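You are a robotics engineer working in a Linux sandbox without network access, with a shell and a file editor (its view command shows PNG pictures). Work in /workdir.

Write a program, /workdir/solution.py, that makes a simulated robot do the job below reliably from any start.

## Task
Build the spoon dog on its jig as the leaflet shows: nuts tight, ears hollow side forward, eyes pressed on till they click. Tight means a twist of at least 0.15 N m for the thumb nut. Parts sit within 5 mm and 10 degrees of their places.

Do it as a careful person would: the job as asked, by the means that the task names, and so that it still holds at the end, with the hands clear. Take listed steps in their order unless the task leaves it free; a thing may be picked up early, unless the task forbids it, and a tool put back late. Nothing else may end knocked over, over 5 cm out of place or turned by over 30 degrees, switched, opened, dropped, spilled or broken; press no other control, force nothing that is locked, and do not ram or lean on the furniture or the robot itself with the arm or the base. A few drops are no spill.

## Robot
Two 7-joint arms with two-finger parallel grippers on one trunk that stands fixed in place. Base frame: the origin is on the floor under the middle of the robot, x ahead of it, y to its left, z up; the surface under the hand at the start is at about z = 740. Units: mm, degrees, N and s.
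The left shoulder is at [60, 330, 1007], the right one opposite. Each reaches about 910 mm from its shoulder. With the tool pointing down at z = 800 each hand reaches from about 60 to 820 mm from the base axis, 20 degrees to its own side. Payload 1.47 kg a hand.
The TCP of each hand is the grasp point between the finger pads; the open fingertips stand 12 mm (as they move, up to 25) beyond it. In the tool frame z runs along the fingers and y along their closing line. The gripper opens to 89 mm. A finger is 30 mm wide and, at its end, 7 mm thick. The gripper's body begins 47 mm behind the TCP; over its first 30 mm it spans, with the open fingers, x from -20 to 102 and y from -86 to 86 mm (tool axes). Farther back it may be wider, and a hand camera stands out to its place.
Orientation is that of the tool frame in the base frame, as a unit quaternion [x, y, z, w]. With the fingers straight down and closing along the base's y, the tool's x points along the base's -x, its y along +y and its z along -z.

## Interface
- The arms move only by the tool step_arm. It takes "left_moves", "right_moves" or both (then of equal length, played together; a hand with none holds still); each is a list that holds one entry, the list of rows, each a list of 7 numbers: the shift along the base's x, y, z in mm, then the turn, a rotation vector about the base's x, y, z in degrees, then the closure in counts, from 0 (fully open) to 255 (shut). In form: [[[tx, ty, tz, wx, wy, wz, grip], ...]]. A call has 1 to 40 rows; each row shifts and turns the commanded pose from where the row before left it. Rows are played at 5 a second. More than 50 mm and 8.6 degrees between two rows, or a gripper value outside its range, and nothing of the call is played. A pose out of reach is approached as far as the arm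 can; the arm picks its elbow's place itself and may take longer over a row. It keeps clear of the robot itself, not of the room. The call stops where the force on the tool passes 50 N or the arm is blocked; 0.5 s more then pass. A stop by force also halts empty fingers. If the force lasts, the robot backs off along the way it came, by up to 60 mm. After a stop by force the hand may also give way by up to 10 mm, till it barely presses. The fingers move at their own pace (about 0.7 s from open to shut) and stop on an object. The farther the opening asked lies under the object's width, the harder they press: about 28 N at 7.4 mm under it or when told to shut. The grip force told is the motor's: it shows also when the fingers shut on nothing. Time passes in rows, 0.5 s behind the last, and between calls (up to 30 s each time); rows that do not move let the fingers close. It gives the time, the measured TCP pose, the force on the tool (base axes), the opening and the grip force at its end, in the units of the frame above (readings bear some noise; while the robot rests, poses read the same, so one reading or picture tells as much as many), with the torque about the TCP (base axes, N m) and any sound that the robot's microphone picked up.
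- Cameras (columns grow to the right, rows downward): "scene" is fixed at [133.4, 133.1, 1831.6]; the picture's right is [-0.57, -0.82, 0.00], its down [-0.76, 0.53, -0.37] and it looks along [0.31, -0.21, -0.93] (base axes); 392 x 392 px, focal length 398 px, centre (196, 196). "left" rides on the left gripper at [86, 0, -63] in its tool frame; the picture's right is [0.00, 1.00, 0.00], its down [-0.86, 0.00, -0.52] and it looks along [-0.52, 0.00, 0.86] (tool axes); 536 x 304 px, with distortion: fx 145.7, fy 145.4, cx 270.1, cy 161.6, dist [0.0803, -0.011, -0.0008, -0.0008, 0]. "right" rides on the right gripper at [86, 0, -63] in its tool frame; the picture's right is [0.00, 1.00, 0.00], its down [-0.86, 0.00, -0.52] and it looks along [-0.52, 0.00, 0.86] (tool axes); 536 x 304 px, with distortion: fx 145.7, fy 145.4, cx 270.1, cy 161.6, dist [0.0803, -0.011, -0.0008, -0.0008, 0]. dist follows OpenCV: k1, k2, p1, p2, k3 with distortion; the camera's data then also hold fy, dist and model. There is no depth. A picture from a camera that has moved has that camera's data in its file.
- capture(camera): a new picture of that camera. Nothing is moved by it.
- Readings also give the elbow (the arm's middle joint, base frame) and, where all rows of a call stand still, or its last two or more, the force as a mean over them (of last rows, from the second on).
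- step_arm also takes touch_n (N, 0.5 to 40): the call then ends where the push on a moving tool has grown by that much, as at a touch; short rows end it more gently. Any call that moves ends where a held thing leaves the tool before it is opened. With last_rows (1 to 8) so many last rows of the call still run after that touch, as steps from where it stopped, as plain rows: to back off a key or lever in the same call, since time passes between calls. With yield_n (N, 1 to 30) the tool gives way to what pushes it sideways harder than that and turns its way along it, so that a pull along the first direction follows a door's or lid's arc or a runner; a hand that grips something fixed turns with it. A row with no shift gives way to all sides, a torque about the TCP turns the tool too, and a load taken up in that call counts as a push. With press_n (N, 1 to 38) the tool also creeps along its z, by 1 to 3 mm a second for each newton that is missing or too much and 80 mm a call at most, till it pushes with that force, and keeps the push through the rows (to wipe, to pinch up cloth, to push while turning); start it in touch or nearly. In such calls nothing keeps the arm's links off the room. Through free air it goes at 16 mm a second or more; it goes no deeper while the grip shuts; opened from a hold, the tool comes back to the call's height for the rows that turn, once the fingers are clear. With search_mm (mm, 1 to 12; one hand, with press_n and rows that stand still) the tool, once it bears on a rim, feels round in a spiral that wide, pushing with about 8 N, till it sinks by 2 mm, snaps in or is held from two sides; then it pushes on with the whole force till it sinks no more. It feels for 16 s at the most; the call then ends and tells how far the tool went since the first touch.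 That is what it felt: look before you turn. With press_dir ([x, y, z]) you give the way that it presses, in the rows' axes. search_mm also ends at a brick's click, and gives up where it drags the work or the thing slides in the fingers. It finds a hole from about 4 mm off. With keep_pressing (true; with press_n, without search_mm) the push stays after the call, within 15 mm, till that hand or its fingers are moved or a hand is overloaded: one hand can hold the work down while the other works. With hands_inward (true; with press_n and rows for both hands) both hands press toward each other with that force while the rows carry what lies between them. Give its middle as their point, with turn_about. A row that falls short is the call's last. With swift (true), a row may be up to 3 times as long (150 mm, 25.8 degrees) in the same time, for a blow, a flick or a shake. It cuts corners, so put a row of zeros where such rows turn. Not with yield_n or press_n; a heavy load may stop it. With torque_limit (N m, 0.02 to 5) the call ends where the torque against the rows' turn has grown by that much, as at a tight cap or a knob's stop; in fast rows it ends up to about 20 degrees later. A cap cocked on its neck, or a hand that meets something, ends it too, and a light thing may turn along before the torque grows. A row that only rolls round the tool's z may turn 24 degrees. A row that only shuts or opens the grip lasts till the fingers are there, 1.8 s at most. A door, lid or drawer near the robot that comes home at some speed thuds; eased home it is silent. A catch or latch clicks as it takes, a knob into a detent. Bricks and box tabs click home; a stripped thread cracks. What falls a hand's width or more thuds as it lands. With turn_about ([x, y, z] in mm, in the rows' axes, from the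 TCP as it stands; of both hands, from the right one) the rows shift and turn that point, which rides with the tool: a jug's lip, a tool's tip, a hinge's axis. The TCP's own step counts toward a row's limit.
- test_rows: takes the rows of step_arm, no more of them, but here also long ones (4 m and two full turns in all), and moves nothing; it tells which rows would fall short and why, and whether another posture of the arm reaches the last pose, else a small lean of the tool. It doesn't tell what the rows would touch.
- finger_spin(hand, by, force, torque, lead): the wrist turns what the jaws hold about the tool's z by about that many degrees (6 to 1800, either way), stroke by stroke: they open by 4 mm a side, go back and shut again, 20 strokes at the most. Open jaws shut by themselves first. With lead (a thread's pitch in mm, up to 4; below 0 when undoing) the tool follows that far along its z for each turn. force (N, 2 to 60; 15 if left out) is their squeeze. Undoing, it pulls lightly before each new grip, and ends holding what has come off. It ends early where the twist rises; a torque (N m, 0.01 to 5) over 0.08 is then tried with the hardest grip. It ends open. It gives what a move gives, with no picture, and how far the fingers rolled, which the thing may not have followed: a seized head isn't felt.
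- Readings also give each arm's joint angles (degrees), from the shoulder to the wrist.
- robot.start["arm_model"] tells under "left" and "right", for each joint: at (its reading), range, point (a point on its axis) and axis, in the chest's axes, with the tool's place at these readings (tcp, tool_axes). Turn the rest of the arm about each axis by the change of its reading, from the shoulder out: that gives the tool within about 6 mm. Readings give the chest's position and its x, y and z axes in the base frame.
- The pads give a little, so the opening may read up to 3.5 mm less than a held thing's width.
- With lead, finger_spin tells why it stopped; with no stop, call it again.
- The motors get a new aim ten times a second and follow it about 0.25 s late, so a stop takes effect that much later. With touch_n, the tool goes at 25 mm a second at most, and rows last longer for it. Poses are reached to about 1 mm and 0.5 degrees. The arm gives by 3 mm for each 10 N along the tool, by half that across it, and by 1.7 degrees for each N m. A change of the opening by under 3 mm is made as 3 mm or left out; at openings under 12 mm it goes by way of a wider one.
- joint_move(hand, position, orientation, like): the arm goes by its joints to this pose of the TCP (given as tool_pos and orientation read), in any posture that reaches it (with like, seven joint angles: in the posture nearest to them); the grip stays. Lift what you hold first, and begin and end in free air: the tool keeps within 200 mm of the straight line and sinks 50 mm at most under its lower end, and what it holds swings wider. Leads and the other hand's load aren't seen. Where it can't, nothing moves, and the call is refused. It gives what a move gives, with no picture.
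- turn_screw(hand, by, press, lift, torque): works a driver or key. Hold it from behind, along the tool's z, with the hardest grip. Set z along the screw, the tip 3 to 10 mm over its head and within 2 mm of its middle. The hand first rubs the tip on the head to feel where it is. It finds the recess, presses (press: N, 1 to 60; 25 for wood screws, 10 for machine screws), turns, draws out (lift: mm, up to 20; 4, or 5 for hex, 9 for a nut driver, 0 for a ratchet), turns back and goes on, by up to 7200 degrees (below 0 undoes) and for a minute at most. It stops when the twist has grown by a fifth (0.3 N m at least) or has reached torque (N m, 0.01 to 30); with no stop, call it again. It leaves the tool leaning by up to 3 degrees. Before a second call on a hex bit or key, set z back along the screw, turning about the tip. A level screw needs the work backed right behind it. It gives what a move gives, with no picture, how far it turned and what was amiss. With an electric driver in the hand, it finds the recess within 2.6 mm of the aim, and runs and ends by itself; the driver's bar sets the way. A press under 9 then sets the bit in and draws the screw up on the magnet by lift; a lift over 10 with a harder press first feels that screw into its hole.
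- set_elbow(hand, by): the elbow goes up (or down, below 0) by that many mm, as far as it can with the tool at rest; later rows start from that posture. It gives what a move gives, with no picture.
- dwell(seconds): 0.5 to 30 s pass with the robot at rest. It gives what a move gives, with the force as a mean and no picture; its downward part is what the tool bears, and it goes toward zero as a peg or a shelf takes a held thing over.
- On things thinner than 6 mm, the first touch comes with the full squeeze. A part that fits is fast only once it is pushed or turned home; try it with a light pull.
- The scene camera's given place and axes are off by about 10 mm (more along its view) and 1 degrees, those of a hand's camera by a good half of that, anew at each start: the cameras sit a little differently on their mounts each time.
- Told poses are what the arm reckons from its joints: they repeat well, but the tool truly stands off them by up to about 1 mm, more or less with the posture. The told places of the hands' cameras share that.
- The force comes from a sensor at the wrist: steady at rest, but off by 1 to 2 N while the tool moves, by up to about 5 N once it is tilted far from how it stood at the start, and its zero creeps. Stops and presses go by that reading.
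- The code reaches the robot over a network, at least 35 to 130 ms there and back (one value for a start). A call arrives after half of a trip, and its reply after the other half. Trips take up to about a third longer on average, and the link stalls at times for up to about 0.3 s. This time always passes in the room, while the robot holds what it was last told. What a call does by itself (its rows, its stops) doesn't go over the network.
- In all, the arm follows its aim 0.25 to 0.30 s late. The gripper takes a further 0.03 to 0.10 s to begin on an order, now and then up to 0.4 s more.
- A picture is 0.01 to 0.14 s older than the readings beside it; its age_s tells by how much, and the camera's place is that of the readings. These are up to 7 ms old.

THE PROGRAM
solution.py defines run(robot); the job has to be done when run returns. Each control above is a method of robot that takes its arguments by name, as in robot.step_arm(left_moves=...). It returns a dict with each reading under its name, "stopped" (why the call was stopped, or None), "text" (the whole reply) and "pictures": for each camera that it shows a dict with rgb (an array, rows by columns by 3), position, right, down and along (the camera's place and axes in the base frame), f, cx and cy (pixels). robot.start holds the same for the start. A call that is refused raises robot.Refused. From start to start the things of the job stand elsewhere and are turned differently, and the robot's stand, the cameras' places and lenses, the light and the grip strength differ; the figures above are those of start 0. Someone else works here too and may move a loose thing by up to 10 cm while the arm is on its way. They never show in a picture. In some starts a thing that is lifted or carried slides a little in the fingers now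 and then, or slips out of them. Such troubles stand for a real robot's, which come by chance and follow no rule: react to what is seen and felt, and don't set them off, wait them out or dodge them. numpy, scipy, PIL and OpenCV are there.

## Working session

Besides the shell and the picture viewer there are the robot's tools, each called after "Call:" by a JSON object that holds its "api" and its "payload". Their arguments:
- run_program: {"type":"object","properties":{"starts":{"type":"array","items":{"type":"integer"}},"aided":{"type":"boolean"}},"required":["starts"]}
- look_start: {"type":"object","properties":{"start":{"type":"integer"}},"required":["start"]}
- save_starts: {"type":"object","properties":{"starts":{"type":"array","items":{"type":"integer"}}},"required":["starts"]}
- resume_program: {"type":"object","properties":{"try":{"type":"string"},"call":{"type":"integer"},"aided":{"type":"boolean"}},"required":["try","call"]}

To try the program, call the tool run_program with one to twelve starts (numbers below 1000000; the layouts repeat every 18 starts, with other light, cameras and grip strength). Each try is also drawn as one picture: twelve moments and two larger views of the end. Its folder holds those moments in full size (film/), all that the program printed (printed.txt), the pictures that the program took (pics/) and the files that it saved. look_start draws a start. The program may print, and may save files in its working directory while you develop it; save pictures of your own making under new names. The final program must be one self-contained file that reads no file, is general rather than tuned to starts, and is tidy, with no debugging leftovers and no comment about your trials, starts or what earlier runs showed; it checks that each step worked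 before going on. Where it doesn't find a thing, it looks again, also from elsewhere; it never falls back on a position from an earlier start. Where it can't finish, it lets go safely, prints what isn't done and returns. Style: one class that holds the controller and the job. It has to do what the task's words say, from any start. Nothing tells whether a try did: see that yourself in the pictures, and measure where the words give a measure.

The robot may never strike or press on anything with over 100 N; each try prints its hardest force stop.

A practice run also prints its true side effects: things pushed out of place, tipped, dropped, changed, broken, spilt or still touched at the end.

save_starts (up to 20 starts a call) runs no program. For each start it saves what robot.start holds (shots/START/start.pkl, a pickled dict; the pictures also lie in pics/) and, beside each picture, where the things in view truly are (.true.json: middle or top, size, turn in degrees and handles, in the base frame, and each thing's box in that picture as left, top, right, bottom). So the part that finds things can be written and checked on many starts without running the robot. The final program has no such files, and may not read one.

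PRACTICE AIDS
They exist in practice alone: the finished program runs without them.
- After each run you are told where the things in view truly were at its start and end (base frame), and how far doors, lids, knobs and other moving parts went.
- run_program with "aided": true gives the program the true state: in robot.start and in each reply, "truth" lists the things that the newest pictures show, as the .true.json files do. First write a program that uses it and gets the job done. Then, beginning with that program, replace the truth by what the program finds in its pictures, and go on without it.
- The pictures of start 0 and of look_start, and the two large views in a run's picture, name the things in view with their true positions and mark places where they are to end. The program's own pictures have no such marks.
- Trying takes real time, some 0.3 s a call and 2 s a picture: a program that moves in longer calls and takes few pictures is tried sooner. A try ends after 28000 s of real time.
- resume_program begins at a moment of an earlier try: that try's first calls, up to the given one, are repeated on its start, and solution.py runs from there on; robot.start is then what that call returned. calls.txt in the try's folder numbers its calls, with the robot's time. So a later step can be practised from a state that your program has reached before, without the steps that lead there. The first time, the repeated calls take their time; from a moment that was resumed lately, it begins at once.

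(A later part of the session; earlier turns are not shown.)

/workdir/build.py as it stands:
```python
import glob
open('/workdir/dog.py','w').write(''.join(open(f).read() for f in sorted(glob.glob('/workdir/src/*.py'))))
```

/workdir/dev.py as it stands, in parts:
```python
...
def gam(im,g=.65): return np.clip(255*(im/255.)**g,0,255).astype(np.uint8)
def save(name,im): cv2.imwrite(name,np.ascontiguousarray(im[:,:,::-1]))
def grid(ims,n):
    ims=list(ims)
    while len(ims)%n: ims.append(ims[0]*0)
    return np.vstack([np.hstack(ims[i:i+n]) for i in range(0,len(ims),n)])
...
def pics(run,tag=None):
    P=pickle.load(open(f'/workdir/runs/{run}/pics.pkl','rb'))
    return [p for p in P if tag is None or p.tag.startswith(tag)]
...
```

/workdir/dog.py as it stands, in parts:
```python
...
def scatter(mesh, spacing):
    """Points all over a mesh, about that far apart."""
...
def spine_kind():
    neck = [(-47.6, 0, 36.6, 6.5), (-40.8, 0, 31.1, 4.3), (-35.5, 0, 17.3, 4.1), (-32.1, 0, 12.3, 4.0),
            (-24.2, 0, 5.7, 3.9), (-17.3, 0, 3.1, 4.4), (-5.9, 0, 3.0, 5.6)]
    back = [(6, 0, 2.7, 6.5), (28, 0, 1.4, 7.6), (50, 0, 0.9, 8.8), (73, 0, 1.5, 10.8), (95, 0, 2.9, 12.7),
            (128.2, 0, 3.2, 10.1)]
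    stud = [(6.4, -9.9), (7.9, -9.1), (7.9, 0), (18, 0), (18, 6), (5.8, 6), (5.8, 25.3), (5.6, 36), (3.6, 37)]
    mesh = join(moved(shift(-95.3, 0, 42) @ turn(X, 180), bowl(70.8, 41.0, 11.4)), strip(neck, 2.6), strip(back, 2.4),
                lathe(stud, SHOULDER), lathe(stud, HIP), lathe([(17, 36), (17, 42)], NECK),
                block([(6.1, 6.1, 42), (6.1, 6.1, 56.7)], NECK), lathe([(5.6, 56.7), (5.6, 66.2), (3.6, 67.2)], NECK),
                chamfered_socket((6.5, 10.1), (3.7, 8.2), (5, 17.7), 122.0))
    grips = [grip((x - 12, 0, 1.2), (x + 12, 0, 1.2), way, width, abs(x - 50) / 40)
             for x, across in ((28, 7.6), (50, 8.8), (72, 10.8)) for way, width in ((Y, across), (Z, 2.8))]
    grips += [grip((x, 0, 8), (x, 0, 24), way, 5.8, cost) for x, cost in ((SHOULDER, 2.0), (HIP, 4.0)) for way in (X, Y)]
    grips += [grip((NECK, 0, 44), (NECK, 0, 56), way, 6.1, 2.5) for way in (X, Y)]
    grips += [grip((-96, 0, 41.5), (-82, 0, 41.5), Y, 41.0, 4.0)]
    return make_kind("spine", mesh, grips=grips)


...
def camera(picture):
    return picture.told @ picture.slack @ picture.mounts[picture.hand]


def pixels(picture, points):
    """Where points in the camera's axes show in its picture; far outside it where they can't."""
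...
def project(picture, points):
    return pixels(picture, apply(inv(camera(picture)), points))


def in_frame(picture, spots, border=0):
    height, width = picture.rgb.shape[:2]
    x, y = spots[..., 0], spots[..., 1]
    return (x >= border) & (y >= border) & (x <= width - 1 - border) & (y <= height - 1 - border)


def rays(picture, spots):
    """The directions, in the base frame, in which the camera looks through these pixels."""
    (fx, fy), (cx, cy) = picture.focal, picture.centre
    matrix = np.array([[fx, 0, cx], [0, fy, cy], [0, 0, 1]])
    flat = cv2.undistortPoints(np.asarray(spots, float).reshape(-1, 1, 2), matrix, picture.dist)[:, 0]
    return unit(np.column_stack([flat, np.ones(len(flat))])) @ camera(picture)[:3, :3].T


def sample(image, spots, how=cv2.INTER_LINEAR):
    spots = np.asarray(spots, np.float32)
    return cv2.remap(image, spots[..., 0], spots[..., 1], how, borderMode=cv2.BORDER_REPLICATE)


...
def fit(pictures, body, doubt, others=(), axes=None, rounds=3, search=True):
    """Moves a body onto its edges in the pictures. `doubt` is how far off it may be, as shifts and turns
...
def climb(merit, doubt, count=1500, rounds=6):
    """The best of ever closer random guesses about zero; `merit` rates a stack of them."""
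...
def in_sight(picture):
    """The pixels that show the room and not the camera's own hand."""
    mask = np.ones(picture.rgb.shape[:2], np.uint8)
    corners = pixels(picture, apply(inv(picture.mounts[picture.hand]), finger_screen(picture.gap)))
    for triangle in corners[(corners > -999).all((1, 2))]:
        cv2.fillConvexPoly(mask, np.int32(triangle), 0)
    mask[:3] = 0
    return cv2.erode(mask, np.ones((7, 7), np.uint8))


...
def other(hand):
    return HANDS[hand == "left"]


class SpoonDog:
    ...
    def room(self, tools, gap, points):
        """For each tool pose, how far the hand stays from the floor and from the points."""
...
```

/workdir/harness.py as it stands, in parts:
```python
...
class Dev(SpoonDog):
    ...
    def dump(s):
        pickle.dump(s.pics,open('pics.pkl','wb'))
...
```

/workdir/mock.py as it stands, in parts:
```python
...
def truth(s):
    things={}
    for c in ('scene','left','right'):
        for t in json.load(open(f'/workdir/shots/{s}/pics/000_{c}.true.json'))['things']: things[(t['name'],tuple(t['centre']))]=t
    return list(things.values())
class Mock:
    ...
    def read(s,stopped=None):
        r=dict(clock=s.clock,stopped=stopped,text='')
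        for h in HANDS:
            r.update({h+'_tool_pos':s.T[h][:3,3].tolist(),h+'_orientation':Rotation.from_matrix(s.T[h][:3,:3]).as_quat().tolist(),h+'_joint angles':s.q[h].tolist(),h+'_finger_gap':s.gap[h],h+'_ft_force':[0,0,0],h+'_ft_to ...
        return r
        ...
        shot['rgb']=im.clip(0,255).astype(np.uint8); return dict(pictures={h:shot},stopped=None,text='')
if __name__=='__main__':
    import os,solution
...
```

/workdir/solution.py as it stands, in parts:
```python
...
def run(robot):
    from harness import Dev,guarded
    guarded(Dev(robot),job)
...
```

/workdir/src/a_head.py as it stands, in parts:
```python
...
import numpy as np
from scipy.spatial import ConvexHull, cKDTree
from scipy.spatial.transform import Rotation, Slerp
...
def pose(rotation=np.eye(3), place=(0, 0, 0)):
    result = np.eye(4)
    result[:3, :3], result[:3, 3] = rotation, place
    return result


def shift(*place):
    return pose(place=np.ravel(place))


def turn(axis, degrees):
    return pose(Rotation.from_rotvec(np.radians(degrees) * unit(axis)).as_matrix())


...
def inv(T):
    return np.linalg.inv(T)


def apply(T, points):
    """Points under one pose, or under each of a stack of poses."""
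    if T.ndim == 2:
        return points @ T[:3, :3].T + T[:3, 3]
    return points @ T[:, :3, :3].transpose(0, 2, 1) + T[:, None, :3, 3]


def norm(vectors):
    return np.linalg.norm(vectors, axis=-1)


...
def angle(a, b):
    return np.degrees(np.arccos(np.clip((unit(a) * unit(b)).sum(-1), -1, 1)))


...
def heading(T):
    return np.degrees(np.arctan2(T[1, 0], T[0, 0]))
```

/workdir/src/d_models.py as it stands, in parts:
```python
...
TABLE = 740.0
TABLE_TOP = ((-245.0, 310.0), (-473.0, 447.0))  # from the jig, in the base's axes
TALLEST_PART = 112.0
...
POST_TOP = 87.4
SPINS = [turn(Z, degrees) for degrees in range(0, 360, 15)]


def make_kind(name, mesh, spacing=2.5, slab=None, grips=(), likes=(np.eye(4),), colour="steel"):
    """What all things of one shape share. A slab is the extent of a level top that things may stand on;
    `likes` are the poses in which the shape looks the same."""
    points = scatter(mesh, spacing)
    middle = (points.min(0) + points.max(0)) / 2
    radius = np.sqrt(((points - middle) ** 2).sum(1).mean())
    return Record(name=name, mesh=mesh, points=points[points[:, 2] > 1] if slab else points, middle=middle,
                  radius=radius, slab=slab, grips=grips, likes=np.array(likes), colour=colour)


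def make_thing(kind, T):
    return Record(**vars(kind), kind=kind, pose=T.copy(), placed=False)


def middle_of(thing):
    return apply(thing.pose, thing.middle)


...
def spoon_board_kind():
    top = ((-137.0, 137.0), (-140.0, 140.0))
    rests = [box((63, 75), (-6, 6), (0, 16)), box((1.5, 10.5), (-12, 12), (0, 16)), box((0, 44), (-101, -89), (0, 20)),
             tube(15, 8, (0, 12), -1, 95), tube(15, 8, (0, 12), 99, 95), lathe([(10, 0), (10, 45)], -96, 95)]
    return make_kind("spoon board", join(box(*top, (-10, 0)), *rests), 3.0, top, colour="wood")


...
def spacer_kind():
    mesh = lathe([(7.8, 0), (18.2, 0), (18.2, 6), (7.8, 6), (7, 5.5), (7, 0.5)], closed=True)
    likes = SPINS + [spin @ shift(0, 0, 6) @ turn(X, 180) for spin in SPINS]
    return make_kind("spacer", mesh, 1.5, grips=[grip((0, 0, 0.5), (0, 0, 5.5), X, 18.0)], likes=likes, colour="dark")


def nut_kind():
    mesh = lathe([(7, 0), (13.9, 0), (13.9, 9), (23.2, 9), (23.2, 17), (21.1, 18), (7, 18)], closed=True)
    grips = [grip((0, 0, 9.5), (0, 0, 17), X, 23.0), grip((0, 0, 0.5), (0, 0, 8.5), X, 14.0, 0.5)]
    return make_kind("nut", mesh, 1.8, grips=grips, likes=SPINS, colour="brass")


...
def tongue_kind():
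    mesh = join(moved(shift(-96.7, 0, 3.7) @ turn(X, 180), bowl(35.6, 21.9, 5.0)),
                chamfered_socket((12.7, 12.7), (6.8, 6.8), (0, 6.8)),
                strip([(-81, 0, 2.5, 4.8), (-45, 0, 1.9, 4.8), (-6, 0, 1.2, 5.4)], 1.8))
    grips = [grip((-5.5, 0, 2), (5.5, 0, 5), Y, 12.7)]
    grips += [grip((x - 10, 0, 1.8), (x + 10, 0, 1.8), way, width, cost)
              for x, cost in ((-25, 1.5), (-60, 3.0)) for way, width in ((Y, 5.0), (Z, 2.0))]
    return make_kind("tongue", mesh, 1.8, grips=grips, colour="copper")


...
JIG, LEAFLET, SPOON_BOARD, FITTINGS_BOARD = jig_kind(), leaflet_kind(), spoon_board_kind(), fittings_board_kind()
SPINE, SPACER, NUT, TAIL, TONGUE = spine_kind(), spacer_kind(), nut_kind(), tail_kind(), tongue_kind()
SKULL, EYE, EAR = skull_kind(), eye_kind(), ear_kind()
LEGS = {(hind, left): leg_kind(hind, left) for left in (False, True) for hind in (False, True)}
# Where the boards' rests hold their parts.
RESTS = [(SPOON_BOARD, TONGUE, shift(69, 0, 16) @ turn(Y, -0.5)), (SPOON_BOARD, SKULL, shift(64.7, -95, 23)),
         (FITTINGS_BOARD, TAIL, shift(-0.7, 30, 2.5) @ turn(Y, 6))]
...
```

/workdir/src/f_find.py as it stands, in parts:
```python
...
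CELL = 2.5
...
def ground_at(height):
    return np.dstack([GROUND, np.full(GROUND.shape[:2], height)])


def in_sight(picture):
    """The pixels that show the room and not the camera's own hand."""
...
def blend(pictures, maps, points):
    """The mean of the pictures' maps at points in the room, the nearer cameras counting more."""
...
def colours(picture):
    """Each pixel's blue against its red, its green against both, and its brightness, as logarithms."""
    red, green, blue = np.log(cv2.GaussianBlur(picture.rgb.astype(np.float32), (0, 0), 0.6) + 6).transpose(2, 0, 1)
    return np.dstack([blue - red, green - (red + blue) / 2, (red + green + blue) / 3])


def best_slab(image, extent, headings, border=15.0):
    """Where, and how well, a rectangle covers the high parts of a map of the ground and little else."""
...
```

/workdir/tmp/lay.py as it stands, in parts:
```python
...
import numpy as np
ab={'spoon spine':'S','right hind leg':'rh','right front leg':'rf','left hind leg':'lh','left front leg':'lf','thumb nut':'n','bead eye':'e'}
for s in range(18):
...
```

View /workdir/tmp/a.png

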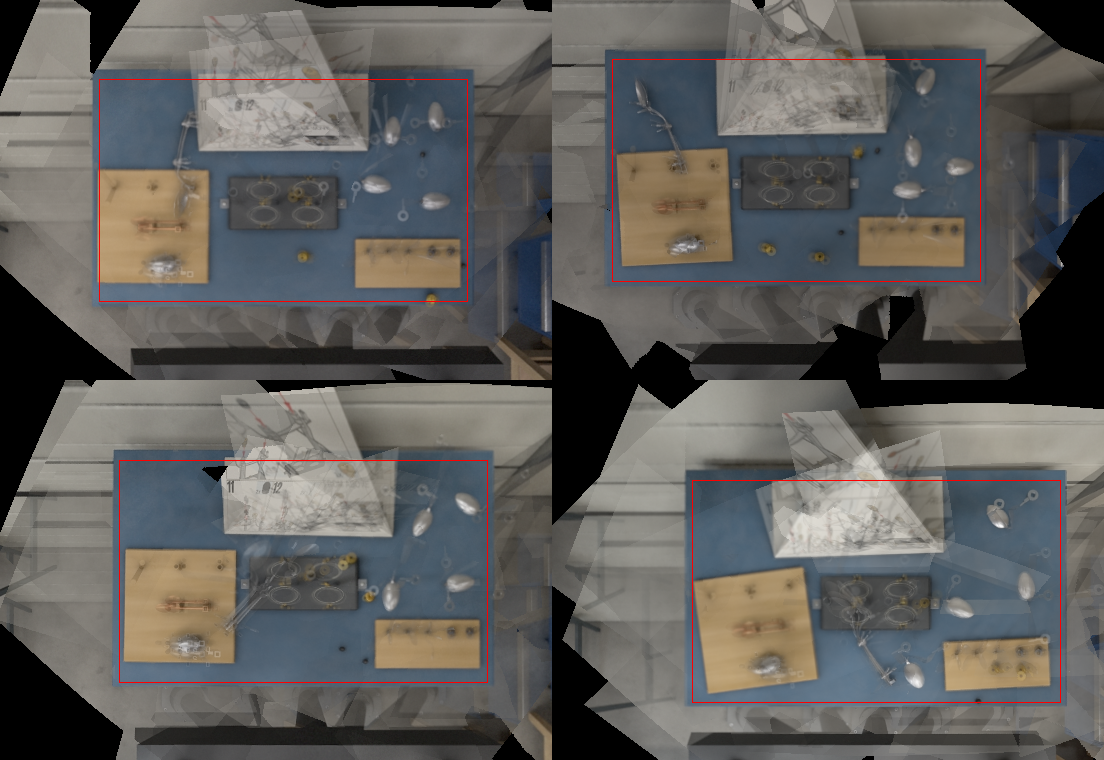

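```bash
cd /workdir; python3 - <<'E'
s=open('src/d_models.py').read()
s=s.replace("TABLE_TOP = ((-245.0, 310.0), (-473.0, 447.0))","TABLE_TOP = ((-258.0, 335.0), (-488.0, 462.0))")
s=s.replace('''def make_kind(name, mesh, spacing=2.5, slab=None, grips=(), likes=(np.eye(4),), colour="steel"):
    """What all things of one shape share. A slab is the extent of a level top that things may stand on;
    `likes` are the poses in which the shape looks the same."""
    points = scatter(mesh, spacing)
    middle = (points.min(0) + points.max(0)) / 2
    radius = np.sqrt(((points - middle) ** 2).sum(1).mean())
    return Record(name=name, mesh=mesh, points=points[points[:, 2] > 1] if slab else points, middle=middle,
                  radius=radius, slab=slab, grips=grips, likes=np.array(likes), colour=colour)
''','''def resting_poses(points, likes):
    """The poses in which a shape may lie on the plane z = 0, upright first."""
    hull, weight = ConvexHull(points), points.mean(0)
    ups, heights = -hull.equations[:, :3], -(hull.equations[:, :3] @ weight + hull.equations[:, 3])
    chosen = [Z]
    for facet in np.argsort(heights):
        lowest = heights[facet] <= heights[angle(ups, ups[facet]) < 14].min()
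        if lowest and angle(likes[:, :3, :3] @ ups[facet], np.array(chosen)[:, None]).min() > 14:
            chosen.append(ups[facet])
    turns = [pose(Rotation.align_vectors(Z, up)[0].as_matrix()) for up in chosen]
    return [shift(0, 0, -apply(T, points)[:, 2].min()) @ T for T in turns]


def make_kind(name, mesh, spacing=2.5, slab=None, grips=(), likes=(np.eye(4),), colour=STEEL):
    """What all things of one shape share. A slab is the extent of a level top that things may stand on;
    `likes` are the poses in which the shape looks the same."""
    points, likes = scatter(mesh, spacing), np.array(likes)
    middle = (points.min(0) + points.max(0)) / 2
    radius = np.sqrt(((points - middle) ** 2).sum(1).mean())
    return Record(name=name, mesh=mesh, points=points[points[:, 2] > 1] if slab else points, middle=middle,
                  radius=radius, slab=slab, grips=grips, likes=likes, colour=colour,
                  rests=resting_poses(points, likes) if grips else [])
''')
s=s.replace('SPINS = [','STEEL, BRASS, BLACK = range(3)\nSPINS = [')
s=s.replace(', colour="wood"','').replace(', colour="copper"','').replace('likes=likes, colour="dark"','likes=likes').replace('colour="brass"','colour=BRASS').replace(',\n                     colour="dark")',',\n                     colour=BLACK)')
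s=s.replace('(SPOON_BOARD, TONGUE, shift(69, 0, 16) @ turn(Y, -0.5)), (SPOON_BOARD, SKULL, shift(64.7, -95, 23))','(SPOON_BOARD, TONGUE, shift(70, 0, 16) @ turn(Y, -0.5)), (SPOON_BOARD, SKULL, shift(65.5, -95, 23))')
open('src/d_models.py','w').write(s)
E
cat >> src/f_find.py <<'E'


def on_table(points, jig, margin=0.0):
    (x0, x1), (y0, y1) = TABLE_TOP
    x, y = points[..., 0] - jig.pose[0, 3], points[..., 1] - jig.pose[1, 3]
    return (x > x0 + margin) & (x < x1 - margin) & (y > y0 + margin) & (y < y1 - margin)


def on_slab(points, thing, margin=0.0):
    (x0, x1), (y0, y1) = thing.slab
    x, y, _ = np.moveaxis(apply(inv(thing.pose), points), -1, 0)
    return (x > x0 + margin) & (x < x1 - margin) & (y > y0 + margin) & (y < y1 - margin)


def nearest_pictures(pictures, body, count):
    """The pictures that show most of a body."""
    points = apply(body.pose, body.points[::len(body.points) // 30 + 1])
    worth = []
    for picture in pictures:
        spots = project(picture, points)
        seen = in_frame(picture, spots) * sample(in_sight(picture), spots[None], cv2.INTER_NEAREST)[0]
        worth.append((seen / norm(points - camera(picture)[:3, 3])).mean())
    return [pictures[number] for number in np.argsort(worth)[::-1][:count] if worth[number] > 0]


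def find_board(pictures, kind, jig, known):
    """The wooden board of that kind on the table, beside the known ones, or None."""
    maps = []
    for picture in pictures:
        colour = colours(picture)
        maps.append(np.float32(colour[..., 0] < -0.35) - (colour[..., 0] > 0.2))
    ground = ground_at(TABLE + 10)
    free = np.all([on_table(ground, jig, -30)] + [~on_slab(ground, board, -5) for board in known], 0)
    match, T = best_slab(np.where(free, blend(pictures, maps, ground), np.float32(-1)), kind.slab, range(-120, -59, 2))
    if match < 0.7:
        return None
    board = make_thing(kind, shift(0, 0, TABLE + 10) @ T)
    return board if fit(nearest_pictures(pictures, board, 5), board, np.array([3, 3, 0.5, 0.05, 0.05, 1.5])) > 0.2 else None


def covered(picture, things):
    """The pixels that these things take up, all but the level tops of slabs."""
    mask = np.zeros(picture.rgb.shape[:2], np.uint8)
    for thing in things:
        raised = thing.mesh.faces[thing.mesh.faces[..., 2].max(1) > 1] if thing.slab else thing.mesh.faces
        lines = thing.mesh.edges[thing.mesh.painted]
        if thing.kind is LEAFLET:
            spots = project(picture, apply(thing.pose, thing.points))
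            outlines = [cv2.convexHull(np.float32(spots[spots[:, 0] > -999]))] if (spots > -999).any() else []
        else:
            outlines = [corners for shapes in (raised, lines) for corners in project(picture, apply(thing.pose, shapes))]
        for corners in outlines:
            if corners.min() > -999:
                cv2.fillConvexPoly(mask, np.int32(corners + 0.5), 1)
    return cv2.dilate(mask, cv2.getStructuringElement(cv2.MORPH_ELLIPSE, (5, 5)))


def surfaces(picture, jig, things):
    """For each pixel, 1 where the bare table should show, 2 and more for the slabs' tops, else 0."""
    height, width = picture.rgb.shape[:2]
    ways = rays(picture, np.mgrid[:width, :height].T).reshape(height, width, 3)
    eye = camera(picture)[:3, 3]
    ways = ways / np.maximum(-ways[..., 2:], 0.02)
    on_ground = eye + ways * (eye[2] - TABLE)
    label = on_table(on_ground, jig, 3).astype(np.uint8)
    for number, slab in enumerate(thing for thing in things if thing.slab):
        on_top = eye + ways * (eye[2] - slab.pose[2, 3])
        label[on_slab(on_ground, slab, -1) | on_slab(on_top, slab, -1)] = 0
        label[on_slab(on_top, slab, 1)] = 2 + number
    patch = np.ones((3, 3), np.uint8)
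    return label * (cv2.dilate(label, patch) == cv2.erode(label, patch)) * in_sight(picture) * (1 - covered(picture, things))


def clues(picture, jig, things):
    """For each pixel, how much it looks like steel, brass or black that the known things don't account for,
    and whether that can be told at all."""
    label, colour = surfaces(picture, jig, things), colours(picture)
    usual = colour.copy()
    for number in np.unique(label[label > 0]):
        part = label == number
        plain = np.float32(part & (norm((colour - np.median(colour[part], 0)) * [1, 2, 0.4]) < 0.2))
        sums = cv2.blur(np.dstack([colour * plain[..., None], plain]), (31, 31))[part]
        usual[part] = (sums[:, :3] + 0.02 * np.median(colour[part], 0)) / (sums[:, 3:] + 0.02)
    blue, green, light = np.moveaxis(colour - usual, -1, 0)
    brass = np.minimum(-colour[..., 0] - 0.55, -blue - 0.12) / 0.25
    steel = (np.maximum(np.hypot(blue, 1.5 * green), 0.9 * light) - 0.12) / 0.25
    maps = np.dstack([steel.clip(0, 1) * (1 - 0.7 * brass.clip(0, 1)), brass, (-light - 0.25) / 0.4, label])
    return (maps.clip(0, 1) * (label > 0)[..., None]).astype(np.float32)


def occupancy(pictures, jig, things, low, high):
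    """For each cell of a box in the room, how much the pictures agree that a new thing of each colour is there."""
    axes = [np.arange(a, b, CELL, dtype=np.float32) for a, b in zip(low, high)]
    cells = np.stack(np.meshgrid(*axes, indexing="ij"), -1)
    total = np.zeros((*cells.shape[:3], 4), np.float32)
    for picture in pictures:
        maps, view = clues(picture, jig, things), np.float32(inv(camera(picture)))
        near = np.nonzero(norm(cells[:, :, 0] - np.float32(camera(picture)[:3, 3])) < 420)
        for part in np.array_split(np.transpose(near), len(near[0]) // 8000 + 1) if len(near[0]) else ():
            points = apply(view, cells[tuple(part.T)])
            spots = pixels(picture, points)
            weight = in_frame(picture, spots) * 250 ** 2 / np.maximum(np.einsum("ijk,ijk->ij", points, points), 150 ** 2)
            total[tuple(part.T)] += sample(maps, spots) * weight[..., None]
    return Record(low=np.array(low, float), share=np.moveaxis(total[..., :3] / (total[..., 3:] + 0.35), -1, 0).copy())


def filled(volume, colour, points):
    """The share of agreeing pictures at points in the room."""
    cells = np.moveaxis((points - volume.low) / CELL, -1, 0)
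    return map_coordinates(volume.share[colour], cells, order=1)


def guesses_for(kind, volume, floor, count):
    """The poses in which a shape, lying on the floor, fills most of what the pictures agree on."""
    share = volume.share[kind.colour]
    spread = kind.points[np.unique(np.round(kind.points / (0.13 * kind.radius + 1)), axis=0, return_index=True)[1]]
    spread = np.random.default_rng(0).permutation(spread)[:120]
    anchor = spread[norm(spread[:, None] - spread).clip(0, 12).sum(1).argmin()]
    padded = np.pad(share, 1)
    found = []
    for rest in kind.rests:
        rise = TABLE + apply(rest, anchor)[2] - volume.low[2]
        layers = slice(int(max(0, rise - 3) / CELL), int((rise + 17) / CELL) + 1)
        cells = np.argwhere(share[:, :, layers] > 0.45) + [0, 0, layers.start]
        cells = cells[np.argsort(-share[tuple(cells.T)])[:5000]]
        for yaw in range(0, 360, int(np.clip(250 / kind.radius, 5, 30))) if len(cells) else ():
            T = pose((turn(Z, yaw) @ rest)[:3, :3])
            steps, kept = np.int32(np.round(apply(T, spread - anchor) / CELL)) + 1, cells
            for used, keep in ((12, 150), (len(steps), 2)):
                at = (kept[:, None] + steps[:used]).clip(0, np.array(padded.shape) - 1)
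                merit = padded[at[..., 0], at[..., 1], at[..., 2]].mean(1)
                best = np.argsort(-merit)[:keep]
                kept = kept[best]
            found += [(value, shift(volume.low + cell * CELL) @ T @ shift(-anchor)) for value, cell in zip(merit[best], kept)]
    chosen = []
    for value, T in sorted(found, key=lambda guess: -guess[0]):
        if value < 0.3 or len(chosen) == count:
            break
        if all(apart(kind, T, earlier) > 4 + 0.15 * kind.radius for earlier in chosen):
            chosen.append(T)
    return chosen, spread


def apart(kind, first, second):
    """How far a shape's points lie from where they are in another pose, likes taken as the same."""
    points = kind.points[::len(kind.points) // 40 + 1]
    return norm(apply(first @ kind.likes, points) - apply(second, points)).mean(1).min()
E
sed -i 's/^from scipy.spatial import ConvexHull, cKDTree/from scipy.ndimage import map_coordinates\nfrom scipy.spatial import ConvexHull, cKDTree/' src/a_head.py
python3 build.py
cat > tmp/v3.py <<'E'
from dev import *
for k in (SPINE,*LEGS.values(),NUT,EYE,SPACER,TAIL,TONGUE,SKULL,EAR): print(k.name,round(k.radius),[tuple(int(v) for v in np.round(r[2,:3]*100)) for r in k.rests])
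ims=[]
for s in (2,9):
    P=pics(f'012_start{s}'); S=P[6:]
    jig=make_thing(JIG,P[-1].world[0][1]); th=[jig,make_thing(LEAFLET,P[-1].world[1][1])]; t=time.time()
    bs=[]
    for k in (SPOON_BOARD,FITTINGS_BOARD):
        b=find_board(P[14:],k,jig,bs); bs.append(b); print(k.name,b.pose[:3,3],heading(b.pose),time.time()-t)
    th+=bs
    for bk,k,T in RESTS:
        b=[b for b in bs if b.kind is bk][0]; p=make_thing(k,b.pose@T); sc=fit(nearest_pictures(S,p,4),p,np.array([1,1,.5,1,1,1.]),th); print(k.name,round(sc,2),middle_of(p)); th.append(p)
    for i in (17,19,23): 
        m=clues(P[i],jig,th); ims+=[gam(P[i].rgb),np.uint8(m[...,:3]*200+55*m[...,3:])]
    print(time.time()-t)
save('tmp/a.png',grid(ims[:2]+ims[4:10],2))
E
./py tmp/v3.py
```

```text
spine 83 [(0, 0, 100), (0, 96, 28), (0, -96, 28), (-10, -86, -51), (0, 64, 77), (-19, 20, -96), (-19, -15, -97), (-21, 27, 94), (-45, -59, -67), (-49, 50, -71), (-37, -28, 89), (-43, 0, 90), (-61, 15, -78), (92, 38, 0), (92, -38, 0), (100, 0, 0), (-98, 0, -22)]
right front leg 52 [(0, 0, 100), (8, -96, -27), (-2, 98, 20), (-88, -47, -9), (-96, 26, 10), (-76, 49, 42), (-80, -51, 32), (-81, 24, 54), (-84, -25, 49), (-50, 87, 0), (-71, 71, 0), (92, 38, -2), (77, -64, 0), (92, -38, -1), (9, -5, -99)]
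right hind leg 49 [(0, 0, 100), (0, -97, -25), (-2, 98, 20), (80, -33, -49), (-67, -72, 17), (-86, 50, 0), (-92, -26, -29), (-74, 47, 47), (-96, 26, -11), (-78, -50, 38), (-85, 0, 53), (92, 38, 0), (49, -20, -85), (12, -7, -99)]
left front leg 54 [(0, 0, 100), (-2, 97, -23), (-2, -98, 18), (69, 53, -49), (79, 31, -53), (-96, 27, -7), (-96, -26, 9), (-76, -49, 42), (-80, 51, 32), (-81, -24, 54), (-84, 25, 49), (-50, -87, 0), (92, -38, -8), (92, 38, 0), (9, 5, -99)]
left hind leg 51 [(0, 0, 100), (-2, 97, -23), (-16, -97, 20), (65, 64, -41), (10, 100, 0), (-86, -50, 0), (-67, 72, 17), (-93, 26, -26), (-96, -26, -10), (-74, -47, 47), (-78, 50, 38), (62, 78, 0), (92, -38, 0), (10, 6, -99)]
nut 10 [(0, 0, 100), (0, 0, -100), (11, 87, 48), (50, 87, 0), (-66, 0, 75), (35, 60, -72)]
eye 7 [(0, 0, 100), (50, -87, 1), (63, -61, -48), (-9, 67, -74), (3, -31, -95)]
spacer 8 [(0, 0, 100), (-71, -71, 0)]
tail 26 [(0, 0, 100), (-94, 0, 35), (-89, 28, 35), (-89, -28, 35), (19, 98, -1), (19, -98, -1), (51, 84, -16), (51, -84, -16), (94, 0, -35), (-100, 0, 10), (3, 94, -35), (3, -94, -35), (10, 0, -100)]
tongue 43 [(0, 0, 100), (3, 0, -100), (0, 29, 96), (0, -55, -84), (0, 55, -84), (-2, 81, 59), (-2, -77, -64), (-2, 77, -64), (-5, -100, 0), (-4, 99, 10), (40, 75, 53), (77, 28, 57), (93, -18, -32), (93, -36, 0), (-100, 0, 0)]
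skull 25 [(0, 0, 100), (20, 0, -98), (-29, -8, 95), (-27, 0, -96), (38, -56, -74), (38, 56, -74), (-23, -66, 72), (-23, 66, 72), (-15, -87, 46), (-15, 87, 46), (-43, -90, 0), (-43, 90, 0), (59, -34, -73), (59, 34, -73), (-100, 0, 0), (90, 0, 44), (100, 0, 0)]
ear 16 [(0, 0, 100), (100, 0, 0), (-100, 3, 7), (-34, -92, -21), (-35, 90, -26), (50, -81, 29), (50, 81, 29), (0, -99, 17), (0, 99, 17), (-50, 69, -52), (-50, 29, -82), (-22, -62, -75), (-23, -34, -91), (-9, 1, -100)]
spoon board [512.39 416.09 748.84] -90.36321659852162 0.485964298248291
fittings board [ 420.57 -220.35  748.57] -89.89430524571675 0.9291601181030273
tongue 0.56 [512.24 399.67 767.71]
skull 0.56 [417.67 387.63 778.37]
tail 0.53 [ 450.76 -236.97  792.04]
ear 0.5 [ 450.59 -124.65  779.3 ]
ear 0.63 [ 451.02 -175.12  779.23]
spacer 0.66 [ 450.95 -280.39  758.07]
spacer 0.67 [ 451.1  -325.05  758.09]
1.417471170425415
spoon board [452.92 289.47 748.68] -82.38526270214712 0.4691133499145508
fittings board [ 368.65 -312.91  748.7 ] -87.07540581704417 0.900087833404541
tongue 0.47 [455.84 273.36 766.58]
skull 0.53 [362.85 247.68 777.43]
tail 0.64 [ 400.26 -326.91  791.22]
ear 0.66 [ 394.73 -215.78  778.95]
ear 0.66 [ 396.49 -266.18  779.36]
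spacer 0.64 [ 401.43 -371.35  758.48]
spacer 0.61 [ 403.66 -416.38  758.03]
1.374018907546997
```

View /workdir/tmp/a.png

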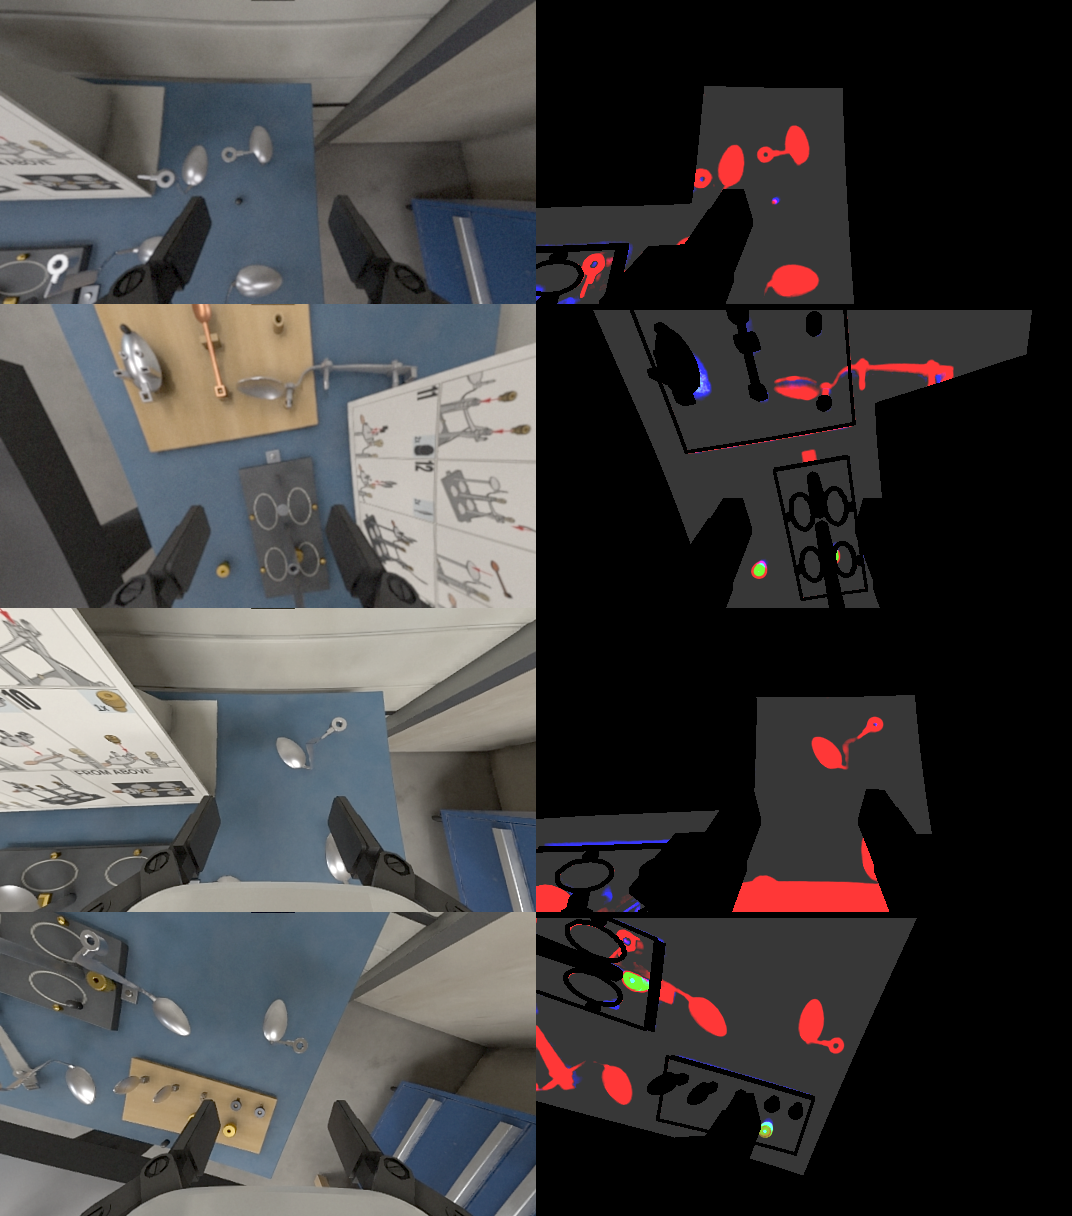

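```bash
cd /workdir; python3 - <<'E'
s=open('src/f_find.py').read()
s=s.replace('''    mask[:3] = 0
''','''    mask[:3] = 0
    mask[int(pixels(picture, apply(inv(picture.mounts[picture.hand]), np.array([[35.0, 0, -44]])))[0, 1]):] = 0
''')
s=s.replace('''        raised = thing.mesh.faces[thing.mesh.faces[..., 2].max(1) > 1] if thing.slab else thing.mesh.faces
        lines = thing.mesh.edges[thing.mesh.painted]
''','''        faces, lines = apply(thing.pose, thing.mesh.faces), apply(thing.pose, thing.mesh.edges[thing.mesh.painted])
        if thing.slab:
            faces = faces[(thing.mesh.faces[..., 2].max(1) > 1) | ~on_slab(faces, thing, -1).all(1)]
''')
s=s.replace("[corners for shapes in (raised, lines) for corners in project(picture, apply(thing.pose, shapes))]","[*project(picture, faces), *project(picture, lines)]")
s=s.replace("np.array([3, 3, 0.5, 0.05, 0.05, 1.5])","np.array([3, 3, 0.03, 0.01, 0.01, 1.5])")
a=s.index('def guesses_for'); 
s=s[:a]+'''def apart(kind, first, second):
    """How far a shape's points lie from where they are in another pose, likes taken as the same."""
    points = kind.points[::len(kind.points) // 40 + 1]
    return norm(apply(first @ kind.likes, points) - apply(second, points)).mean(1).min()


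def distinct(kind, rated, count, least):
    """The best of rated poses that differ from each other."""
    chosen = []
    for value, T in sorted(rated, key=lambda guess: -guess[0])[:60 * count]:
        if len(chosen) < count and all(apart(kind, T, earlier) > least for _, earlier in chosen):
            chosen.append((value, T))
    return chosen


def floor_under(points, things):
    """The height of the table, or of a slab on it, under points."""
    height = np.full(points.shape[:-1], TABLE)
    for thing in things:
        if thing.slab:
            height[on_slab(points, thing, -3)] = thing.pose[2, 3]
    return height


def rough_poses(kind, volume, things, count):
    """The poses in which a shape, lying on the floor, fills most of what the pictures agree on."""
    share = volume.share[kind.colour]
    spread = kind.points[np.unique(np.round(kind.points / (0.06 * kind.radius + 2)), axis=0, return_index=True)[1]]
    spread = np.random.default_rng(0).permutation(spread)[:150]
    anchor = spread[norm(spread[:, None] - spread).clip(0, 12).sum(1).argmin()]
    padded, rated = np.pad(share, 1), []
    for rest in kind.rests:
        rise = TABLE + apply(rest, anchor)[2] - volume.low[2]
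        layers = slice(int(max(0, rise - 3) / CELL), int((rise + 17) / CELL) + 1)
        cells = np.argwhere(share[:, :, layers] > 0.35) + [0, 0, layers.start]
        cells = np.int32(cells[np.argsort(-share[tuple(cells.T)])[:8000:1 + len(cells) // 3000]])
        for yaw in range(0, 360, int(np.clip(250 / kind.radius, 4, 30))) if len(cells) else ():
            T = pose((turn(Z, yaw) @ rest)[:3, :3])
            steps, kept = np.int32(np.round(apply(T, spread - anchor) / CELL)) + 1, cells
            for used, keep in ((14, 120), (len(steps), 120 if len(kind.likes) > 1 else 3)):
                at = (kept[:, None] + steps[:used]).clip(0, np.int32(padded.shape) - 1)
                merit = padded[at[..., 0], at[..., 1], at[..., 2]].mean(1)
                best = np.argsort(-merit)[:keep]
                kept = kept[best]
            rated += [(value, shift(volume.low + cell * CELL) @ T @ shift(-anchor))
                      for value, cell in zip(merit[best], kept)]
    return [closer_pose(kind, volume, things, T, spread) for _, T in distinct(kind, rated, 3 * count, 0.25 * kind.radius + 8)]


def closer_pose(kind, volume, things, T, spread):
    """How well a shape fills the volume in the best pose near that one, and that pose."""
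    middle = apply(T, kind.middle)

    def poses(guesses):
        result = np.tile(np.eye(4), (len(guesses), 1, 1))
        result[:, :3, :3], result[:, :3, 3] = Rotation.from_rotvec(guesses[:, 3:], degrees=True).as_matrix(), middle + guesses[:, :3]
        return result @ shift(-middle) @ T

    def merit(guesses):
        points = apply(poses(guesses), spread)
        height = (points[..., 2] - floor_under(points, things)).min(1)
        return filled(volume, kind.colour, points).mean(1) - 0.02 * np.maximum(np.abs(height - 0.5) - 2, 0)

    tilt = 0 if len(kind.likes) > 1 else 5
    best = climb(merit, np.array([3, 3, 4, tilt, tilt, 5]), 120, 5)[None]
    return merit(best)[0], poses(best)[0]


def laid_down(thing, things):
    """Sets a thing that is about upright or upside down exactly so on the floor; tells whether it was."""
    up = thing.pose[:3, 2] * np.sign(thing.pose[2, 2])
    if angle(up, Z) > 8 or thing.kind is SPINE:
        return False
    middle = middle_of(thing)
    thing.pose = shift(middle) @ turn(np.cross(up, Z), angle(up, Z)) @ shift(-middle) @ thing.pose
    points = apply(thing.pose, thing.points)
    low = points[points[:, 2] < points[:, 2].min() + 1]
    thing.pose[2, 3] += np.median(floor_under(low, things)) - points[:, 2].min()
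    return True


def find_parts(pictures, jig, things, kinds, low, high):
    """Things of these kinds (one for each time a kind is named) in a box of the room, as far as they are found."""
    volume, rated = occupancy(pictures, jig, things, low, high), []
    for kind in {kind.name: kind for kind in kinds}.values():
        count = 2 + 2 * sum(each.name.endswith(kind.name[-3:]) for each in kinds)
        for share, T in distinct(kind, rough_poses(kind, volume, things, count), count, 0.1 * kind.radius + 5):
            if share > 0.33:
                thing = make_thing(kind, T)
                loose = 0.1 if laid_down(thing, things) else 1
                doubt = np.array([2, 2, 1 + loose, 4 * loose, 4 * loose, 3])
                thing.score = fit(nearest_pictures(pictures, thing, 5), thing, doubt, things)
                thing.share = share
                rated.append((thing.score + 0.5 * share, thing))
    found, wanted = [], list(kinds)
    for value, thing in sorted(rated, key=lambda guess: -guess[0]):
        taken = [apply(each.pose, each.points) for each in found] + [[[0, 0, 0]]]
        overlap = (cKDTree(np.concatenate(taken)).query(apply(thing.pose, thing.points))[0] < 4).mean()
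        thing.taken = False
        if value > 0.5 and overlap < 0.25 and any(kind is thing.kind for kind in wanted):
            wanted.pop([kind is thing.kind for kind in wanted].index(True))
            found.append(thing)
            thing.taken = True
    find_parts.rated = rated
    return found
'''
open('src/f_find.py','w').write(s)
s=open('src/d_models.py').read()
s=s.replace('''    turns = [pose(Rotation.align_vectors(Z, up)[0].as_matrix()) for up in chosen]
''','''    turns = [pose(Rotation.align_vectors(Z, up)[0].as_matrix()) for up in chosen[:5]] + list(leaning)
''').replace("def resting_poses(points, likes):","def resting_poses(points, likes, leaning):").replace("resting_poses(points, likes) if","resting_poses(points, likes, leaning) if").replace("likes=(np.eye(4),), colour=STEEL):","likes=(np.eye(4),), colour=STEEL, leaning=()):")
s=s.replace('''make_kind("spine", mesh, grips=grips)''','''make_kind("spine", mesh, grips=grips, leaning=[turn(X, roll) for roll in (-95, -55, -30, 30, 55, 95)])''')
open('src/d_models.py','w').write(s)
E
python3 build.py
cat > tmp/det.py <<'E'
from dev import *
import dog
from mock import truth
NM={'spine':'spoon spine','nut':'thumb nut','eye':'bead eye'}
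def detect(run,verbose=False):
    s=int(run.split('start')[1])%18
    P=pics(run)[:26]; S=P[6:]; t0=time.time()
    jig=make_thing(JIG,P[-1].world[0][1]); th=[jig,make_thing(LEAFLET,P[-1].world[1][1])]; bs=[]
    for k in (SPOON_BOARD,FITTINGS_BOARD): bs.append(find_board(P[14:],k,jig,bs))
    th+=bs; o=''
    for bk,k,T in RESTS:
        b=[b for b in bs if b.kind is bk][0]; p=make_thing(k,b.pose@T); sc=fit(nearest_pictures(S,p,4),p,np.array([1,1,.5,1,1,1.]),th); th.append(p); o+=' %.2f'%sc
    J=jig.pose[:3,3]; lo=[J[0]-265,J[1]-495,738]; hi=[J[0]+335,J[1]+470,856]
    o=f's{s} rests{o}\n'
    for kinds,top in (([SPINE,*LEGS.values(),NUT,NUT,NUT],856),([EYE,EYE],775)):
        f=find_parts(S,jig,th,kinds,lo,hi[:2]+[top]); th+=f
        for v,t in sorted(find_parts.rated,key=lambda r:-r[0]):
            tr=[x for x in truth(s) if x['name']==NM.get(t.name,t.name)]; m=middle_of(t)
            e=min([norm(m-x['centre']) for x in tr]+[999])
            if t.taken or verbose or (e>15 and v>.62 and 'leg' not in t.name): o+=f"  {'' if t.taken else '(('}{t.name.replace('right ','r').replace('left ','l')[:5]} {t.score:.2f}/{t.share:.2f} e{e:.0f}"+(f" t{angle(t.pose[:3,2],Z):.0f}" if angle(t.pose[:3,2],Z)>8 else '')+(f" @{m.round()}" if e>6 else '')
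        if len(f)<len(kinds): o+=' MISSING'
    print(o,'%.0fs'%(time.time()-t0)); return P,th
if __name__=='__main__':
    for r in sys.argv[1:]:
        P,th=detect(r); pickle.dump([(t.name,t.pose) for t in th],open(f'/workdir/tmp/w_{r}.pkl','wb'))
E
export OPENBLAS_NUM_THREADS=1 OMP_NUM_THREADS=1
./py tmp/det.py 012_start{0,1,2,3,4} > tmp/o1 2>&1 & ./py tmp/det.py 012_start{5,6,7,9} > tmp/o2 2>&1; wait; cat tmp/o1 tmp/o2
```

```text
s0 rests 0.53 0.54 0.63 0.45 0.56 0.64 0.69
  lhind 0.68/0.69 e2  rhind 0.63/0.79 e1  nut 0.63/0.71 e1  lfron 0.62/0.65 e1  spine 0.56/0.63 e1 t87  nut 0.36/0.70 e7 t85 @[ 606. -384.  756.]  nut 0.36/0.70 e4 t103  rfron 0.21/0.59 e130 t90 @[ 482. -297.  772.]  eye 0.26/0.76 e399 t90 @[403. 300. 751.]  ((eye 0.23/0.79 e400 t89 @[400. 302. 756.]  ((eye 0.23/0.78 e403 t119 @[400. 305. 757.] MISSING 17s
s1 rests 0.62 0.60 0.70 0.62 0.70 0.76 0.76
  nut 0.78/0.71 e1  rfron 0.73/0.80 e1  nut 0.73/0.71 e0  lfron 0.72/0.71 e1  rhind 0.71/0.73 e1  lhind 0.66/0.78 e1  spine 0.60/0.64 e0 t73 MISSING  eye 0.21/0.78 e445 t89 @[323. 379. 754.] MISSING 16s
s2 rests 0.58 0.56 0.53 0.50 0.63 0.65 0.67
  nut 0.70/0.80 e1  lhind 0.64/0.77 e1  rhind 0.61/0.76 e2  rfron 0.62/0.73 e1  lfron 0.60/0.73 e0  spine 0.56/0.67 e1 t70  nut 0.45/0.75 e6 t180 @[438.  37. 755.] MISSING  eye 0.24/0.77 e728 @[437. 369. 757.] MISSING 15s
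s3 rests 0.65 0.63 0.55 0.56 0.58 0.61 0.64
  nut 0.70/0.81 e2  spine 0.67/0.82 e1  nut 0.67/0.76 e1  lhind 0.68/0.71 e2  rfron 0.66/0.71 e2  lfron 0.66/0.70 e1  rhind 0.59/0.78 e1 MISSING  eye 0.30/0.83 e361 @[495. 335. 759.]  ((eye 0.24/0.83 e362 t136 @[494. 336. 758.] MISSING 17s
s4 rests 0.67 0.63 0.48 0.52 0.53 0.67 0.69
  nut 0.70/0.74 e1  rhind 0.61/0.81 e1  rfron 0.62/0.75 e1  lhind 0.60/0.75 e2  lfron 0.55/0.71 e1  spine 0.57/0.66 e1 t62  nut 0.41/0.75 e6 t180 MISSING  eye 0.25/0.76 e360 t139 @[482. 436. 752.]  eye 0.24/0.67 e373 t138 @[483. 449. 750.] 17s
s5 rests 0.69 0.71 0.57 0.52 0.56 0.60 0.64
  spine 0.74/0.81 e1  rfron 0.63/0.80 e2  lfron 0.62/0.75 e1  rhind 0.60/0.79 e1  lhind 0.60/0.72 e1  nut 0.55/0.82 e4 t29  nut 0.47/0.76 e6 t180 MISSING  eye 0.30/0.81 e360 t121 @[438. 302. 753.]  ((eye 0.29/0.81 e359 t89 @[436. 301. 752.]  ((eye 0.24/0.80 e356 @[437. 297. 758.] MISSING 16s
s6 rests 0.63 0.55 0.68 0.60 0.63 0.62 0.71
  rfron 0.74/0.68 e1  rhind 0.68/0.74 e1  lhind 0.69/0.68 e1  lfron 0.64/0.76 e2  spine 0.53/0.80 e1  nut 0.53/0.70 e3 t28 MISSING  eye 0.24/0.84 e999 t161 @[491. 352. 754.]  eye 0.10/0.83 e999 @[ 880. -149.  747.] 16s
s7 rests 0.62 0.62 0.56 0.56 0.62 0.65 0.66
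  nut 0.72/0.74 e1  spine 0.67/0.81 e2  rhind 0.67/0.80 e1  lfron 0.69/0.72 e1  lhind 0.67/0.65 e1  nut 0.46/0.73 e2 t36 MISSING  eye 0.27/0.67 e423 t89 @[360. 469. 752.] MISSING 16s
s9 rests 0.47 0.50 0.66 0.64 0.68 0.72 0.69
  rhind 0.69/0.76 e2  lfron 0.70/0.73 e2  lhind 0.70/0.63 e3  rfron 0.63/0.76 e1  nut 0.56/0.76 e3 t28  spine 0.55/0.69 e1 t53  nut 0.44/0.75 e3 t51  nut 0.39/0.76 e2 t103  eye 0.23/0.75 e526 t89 @[391. 248. 754.] MISSING 17s
```

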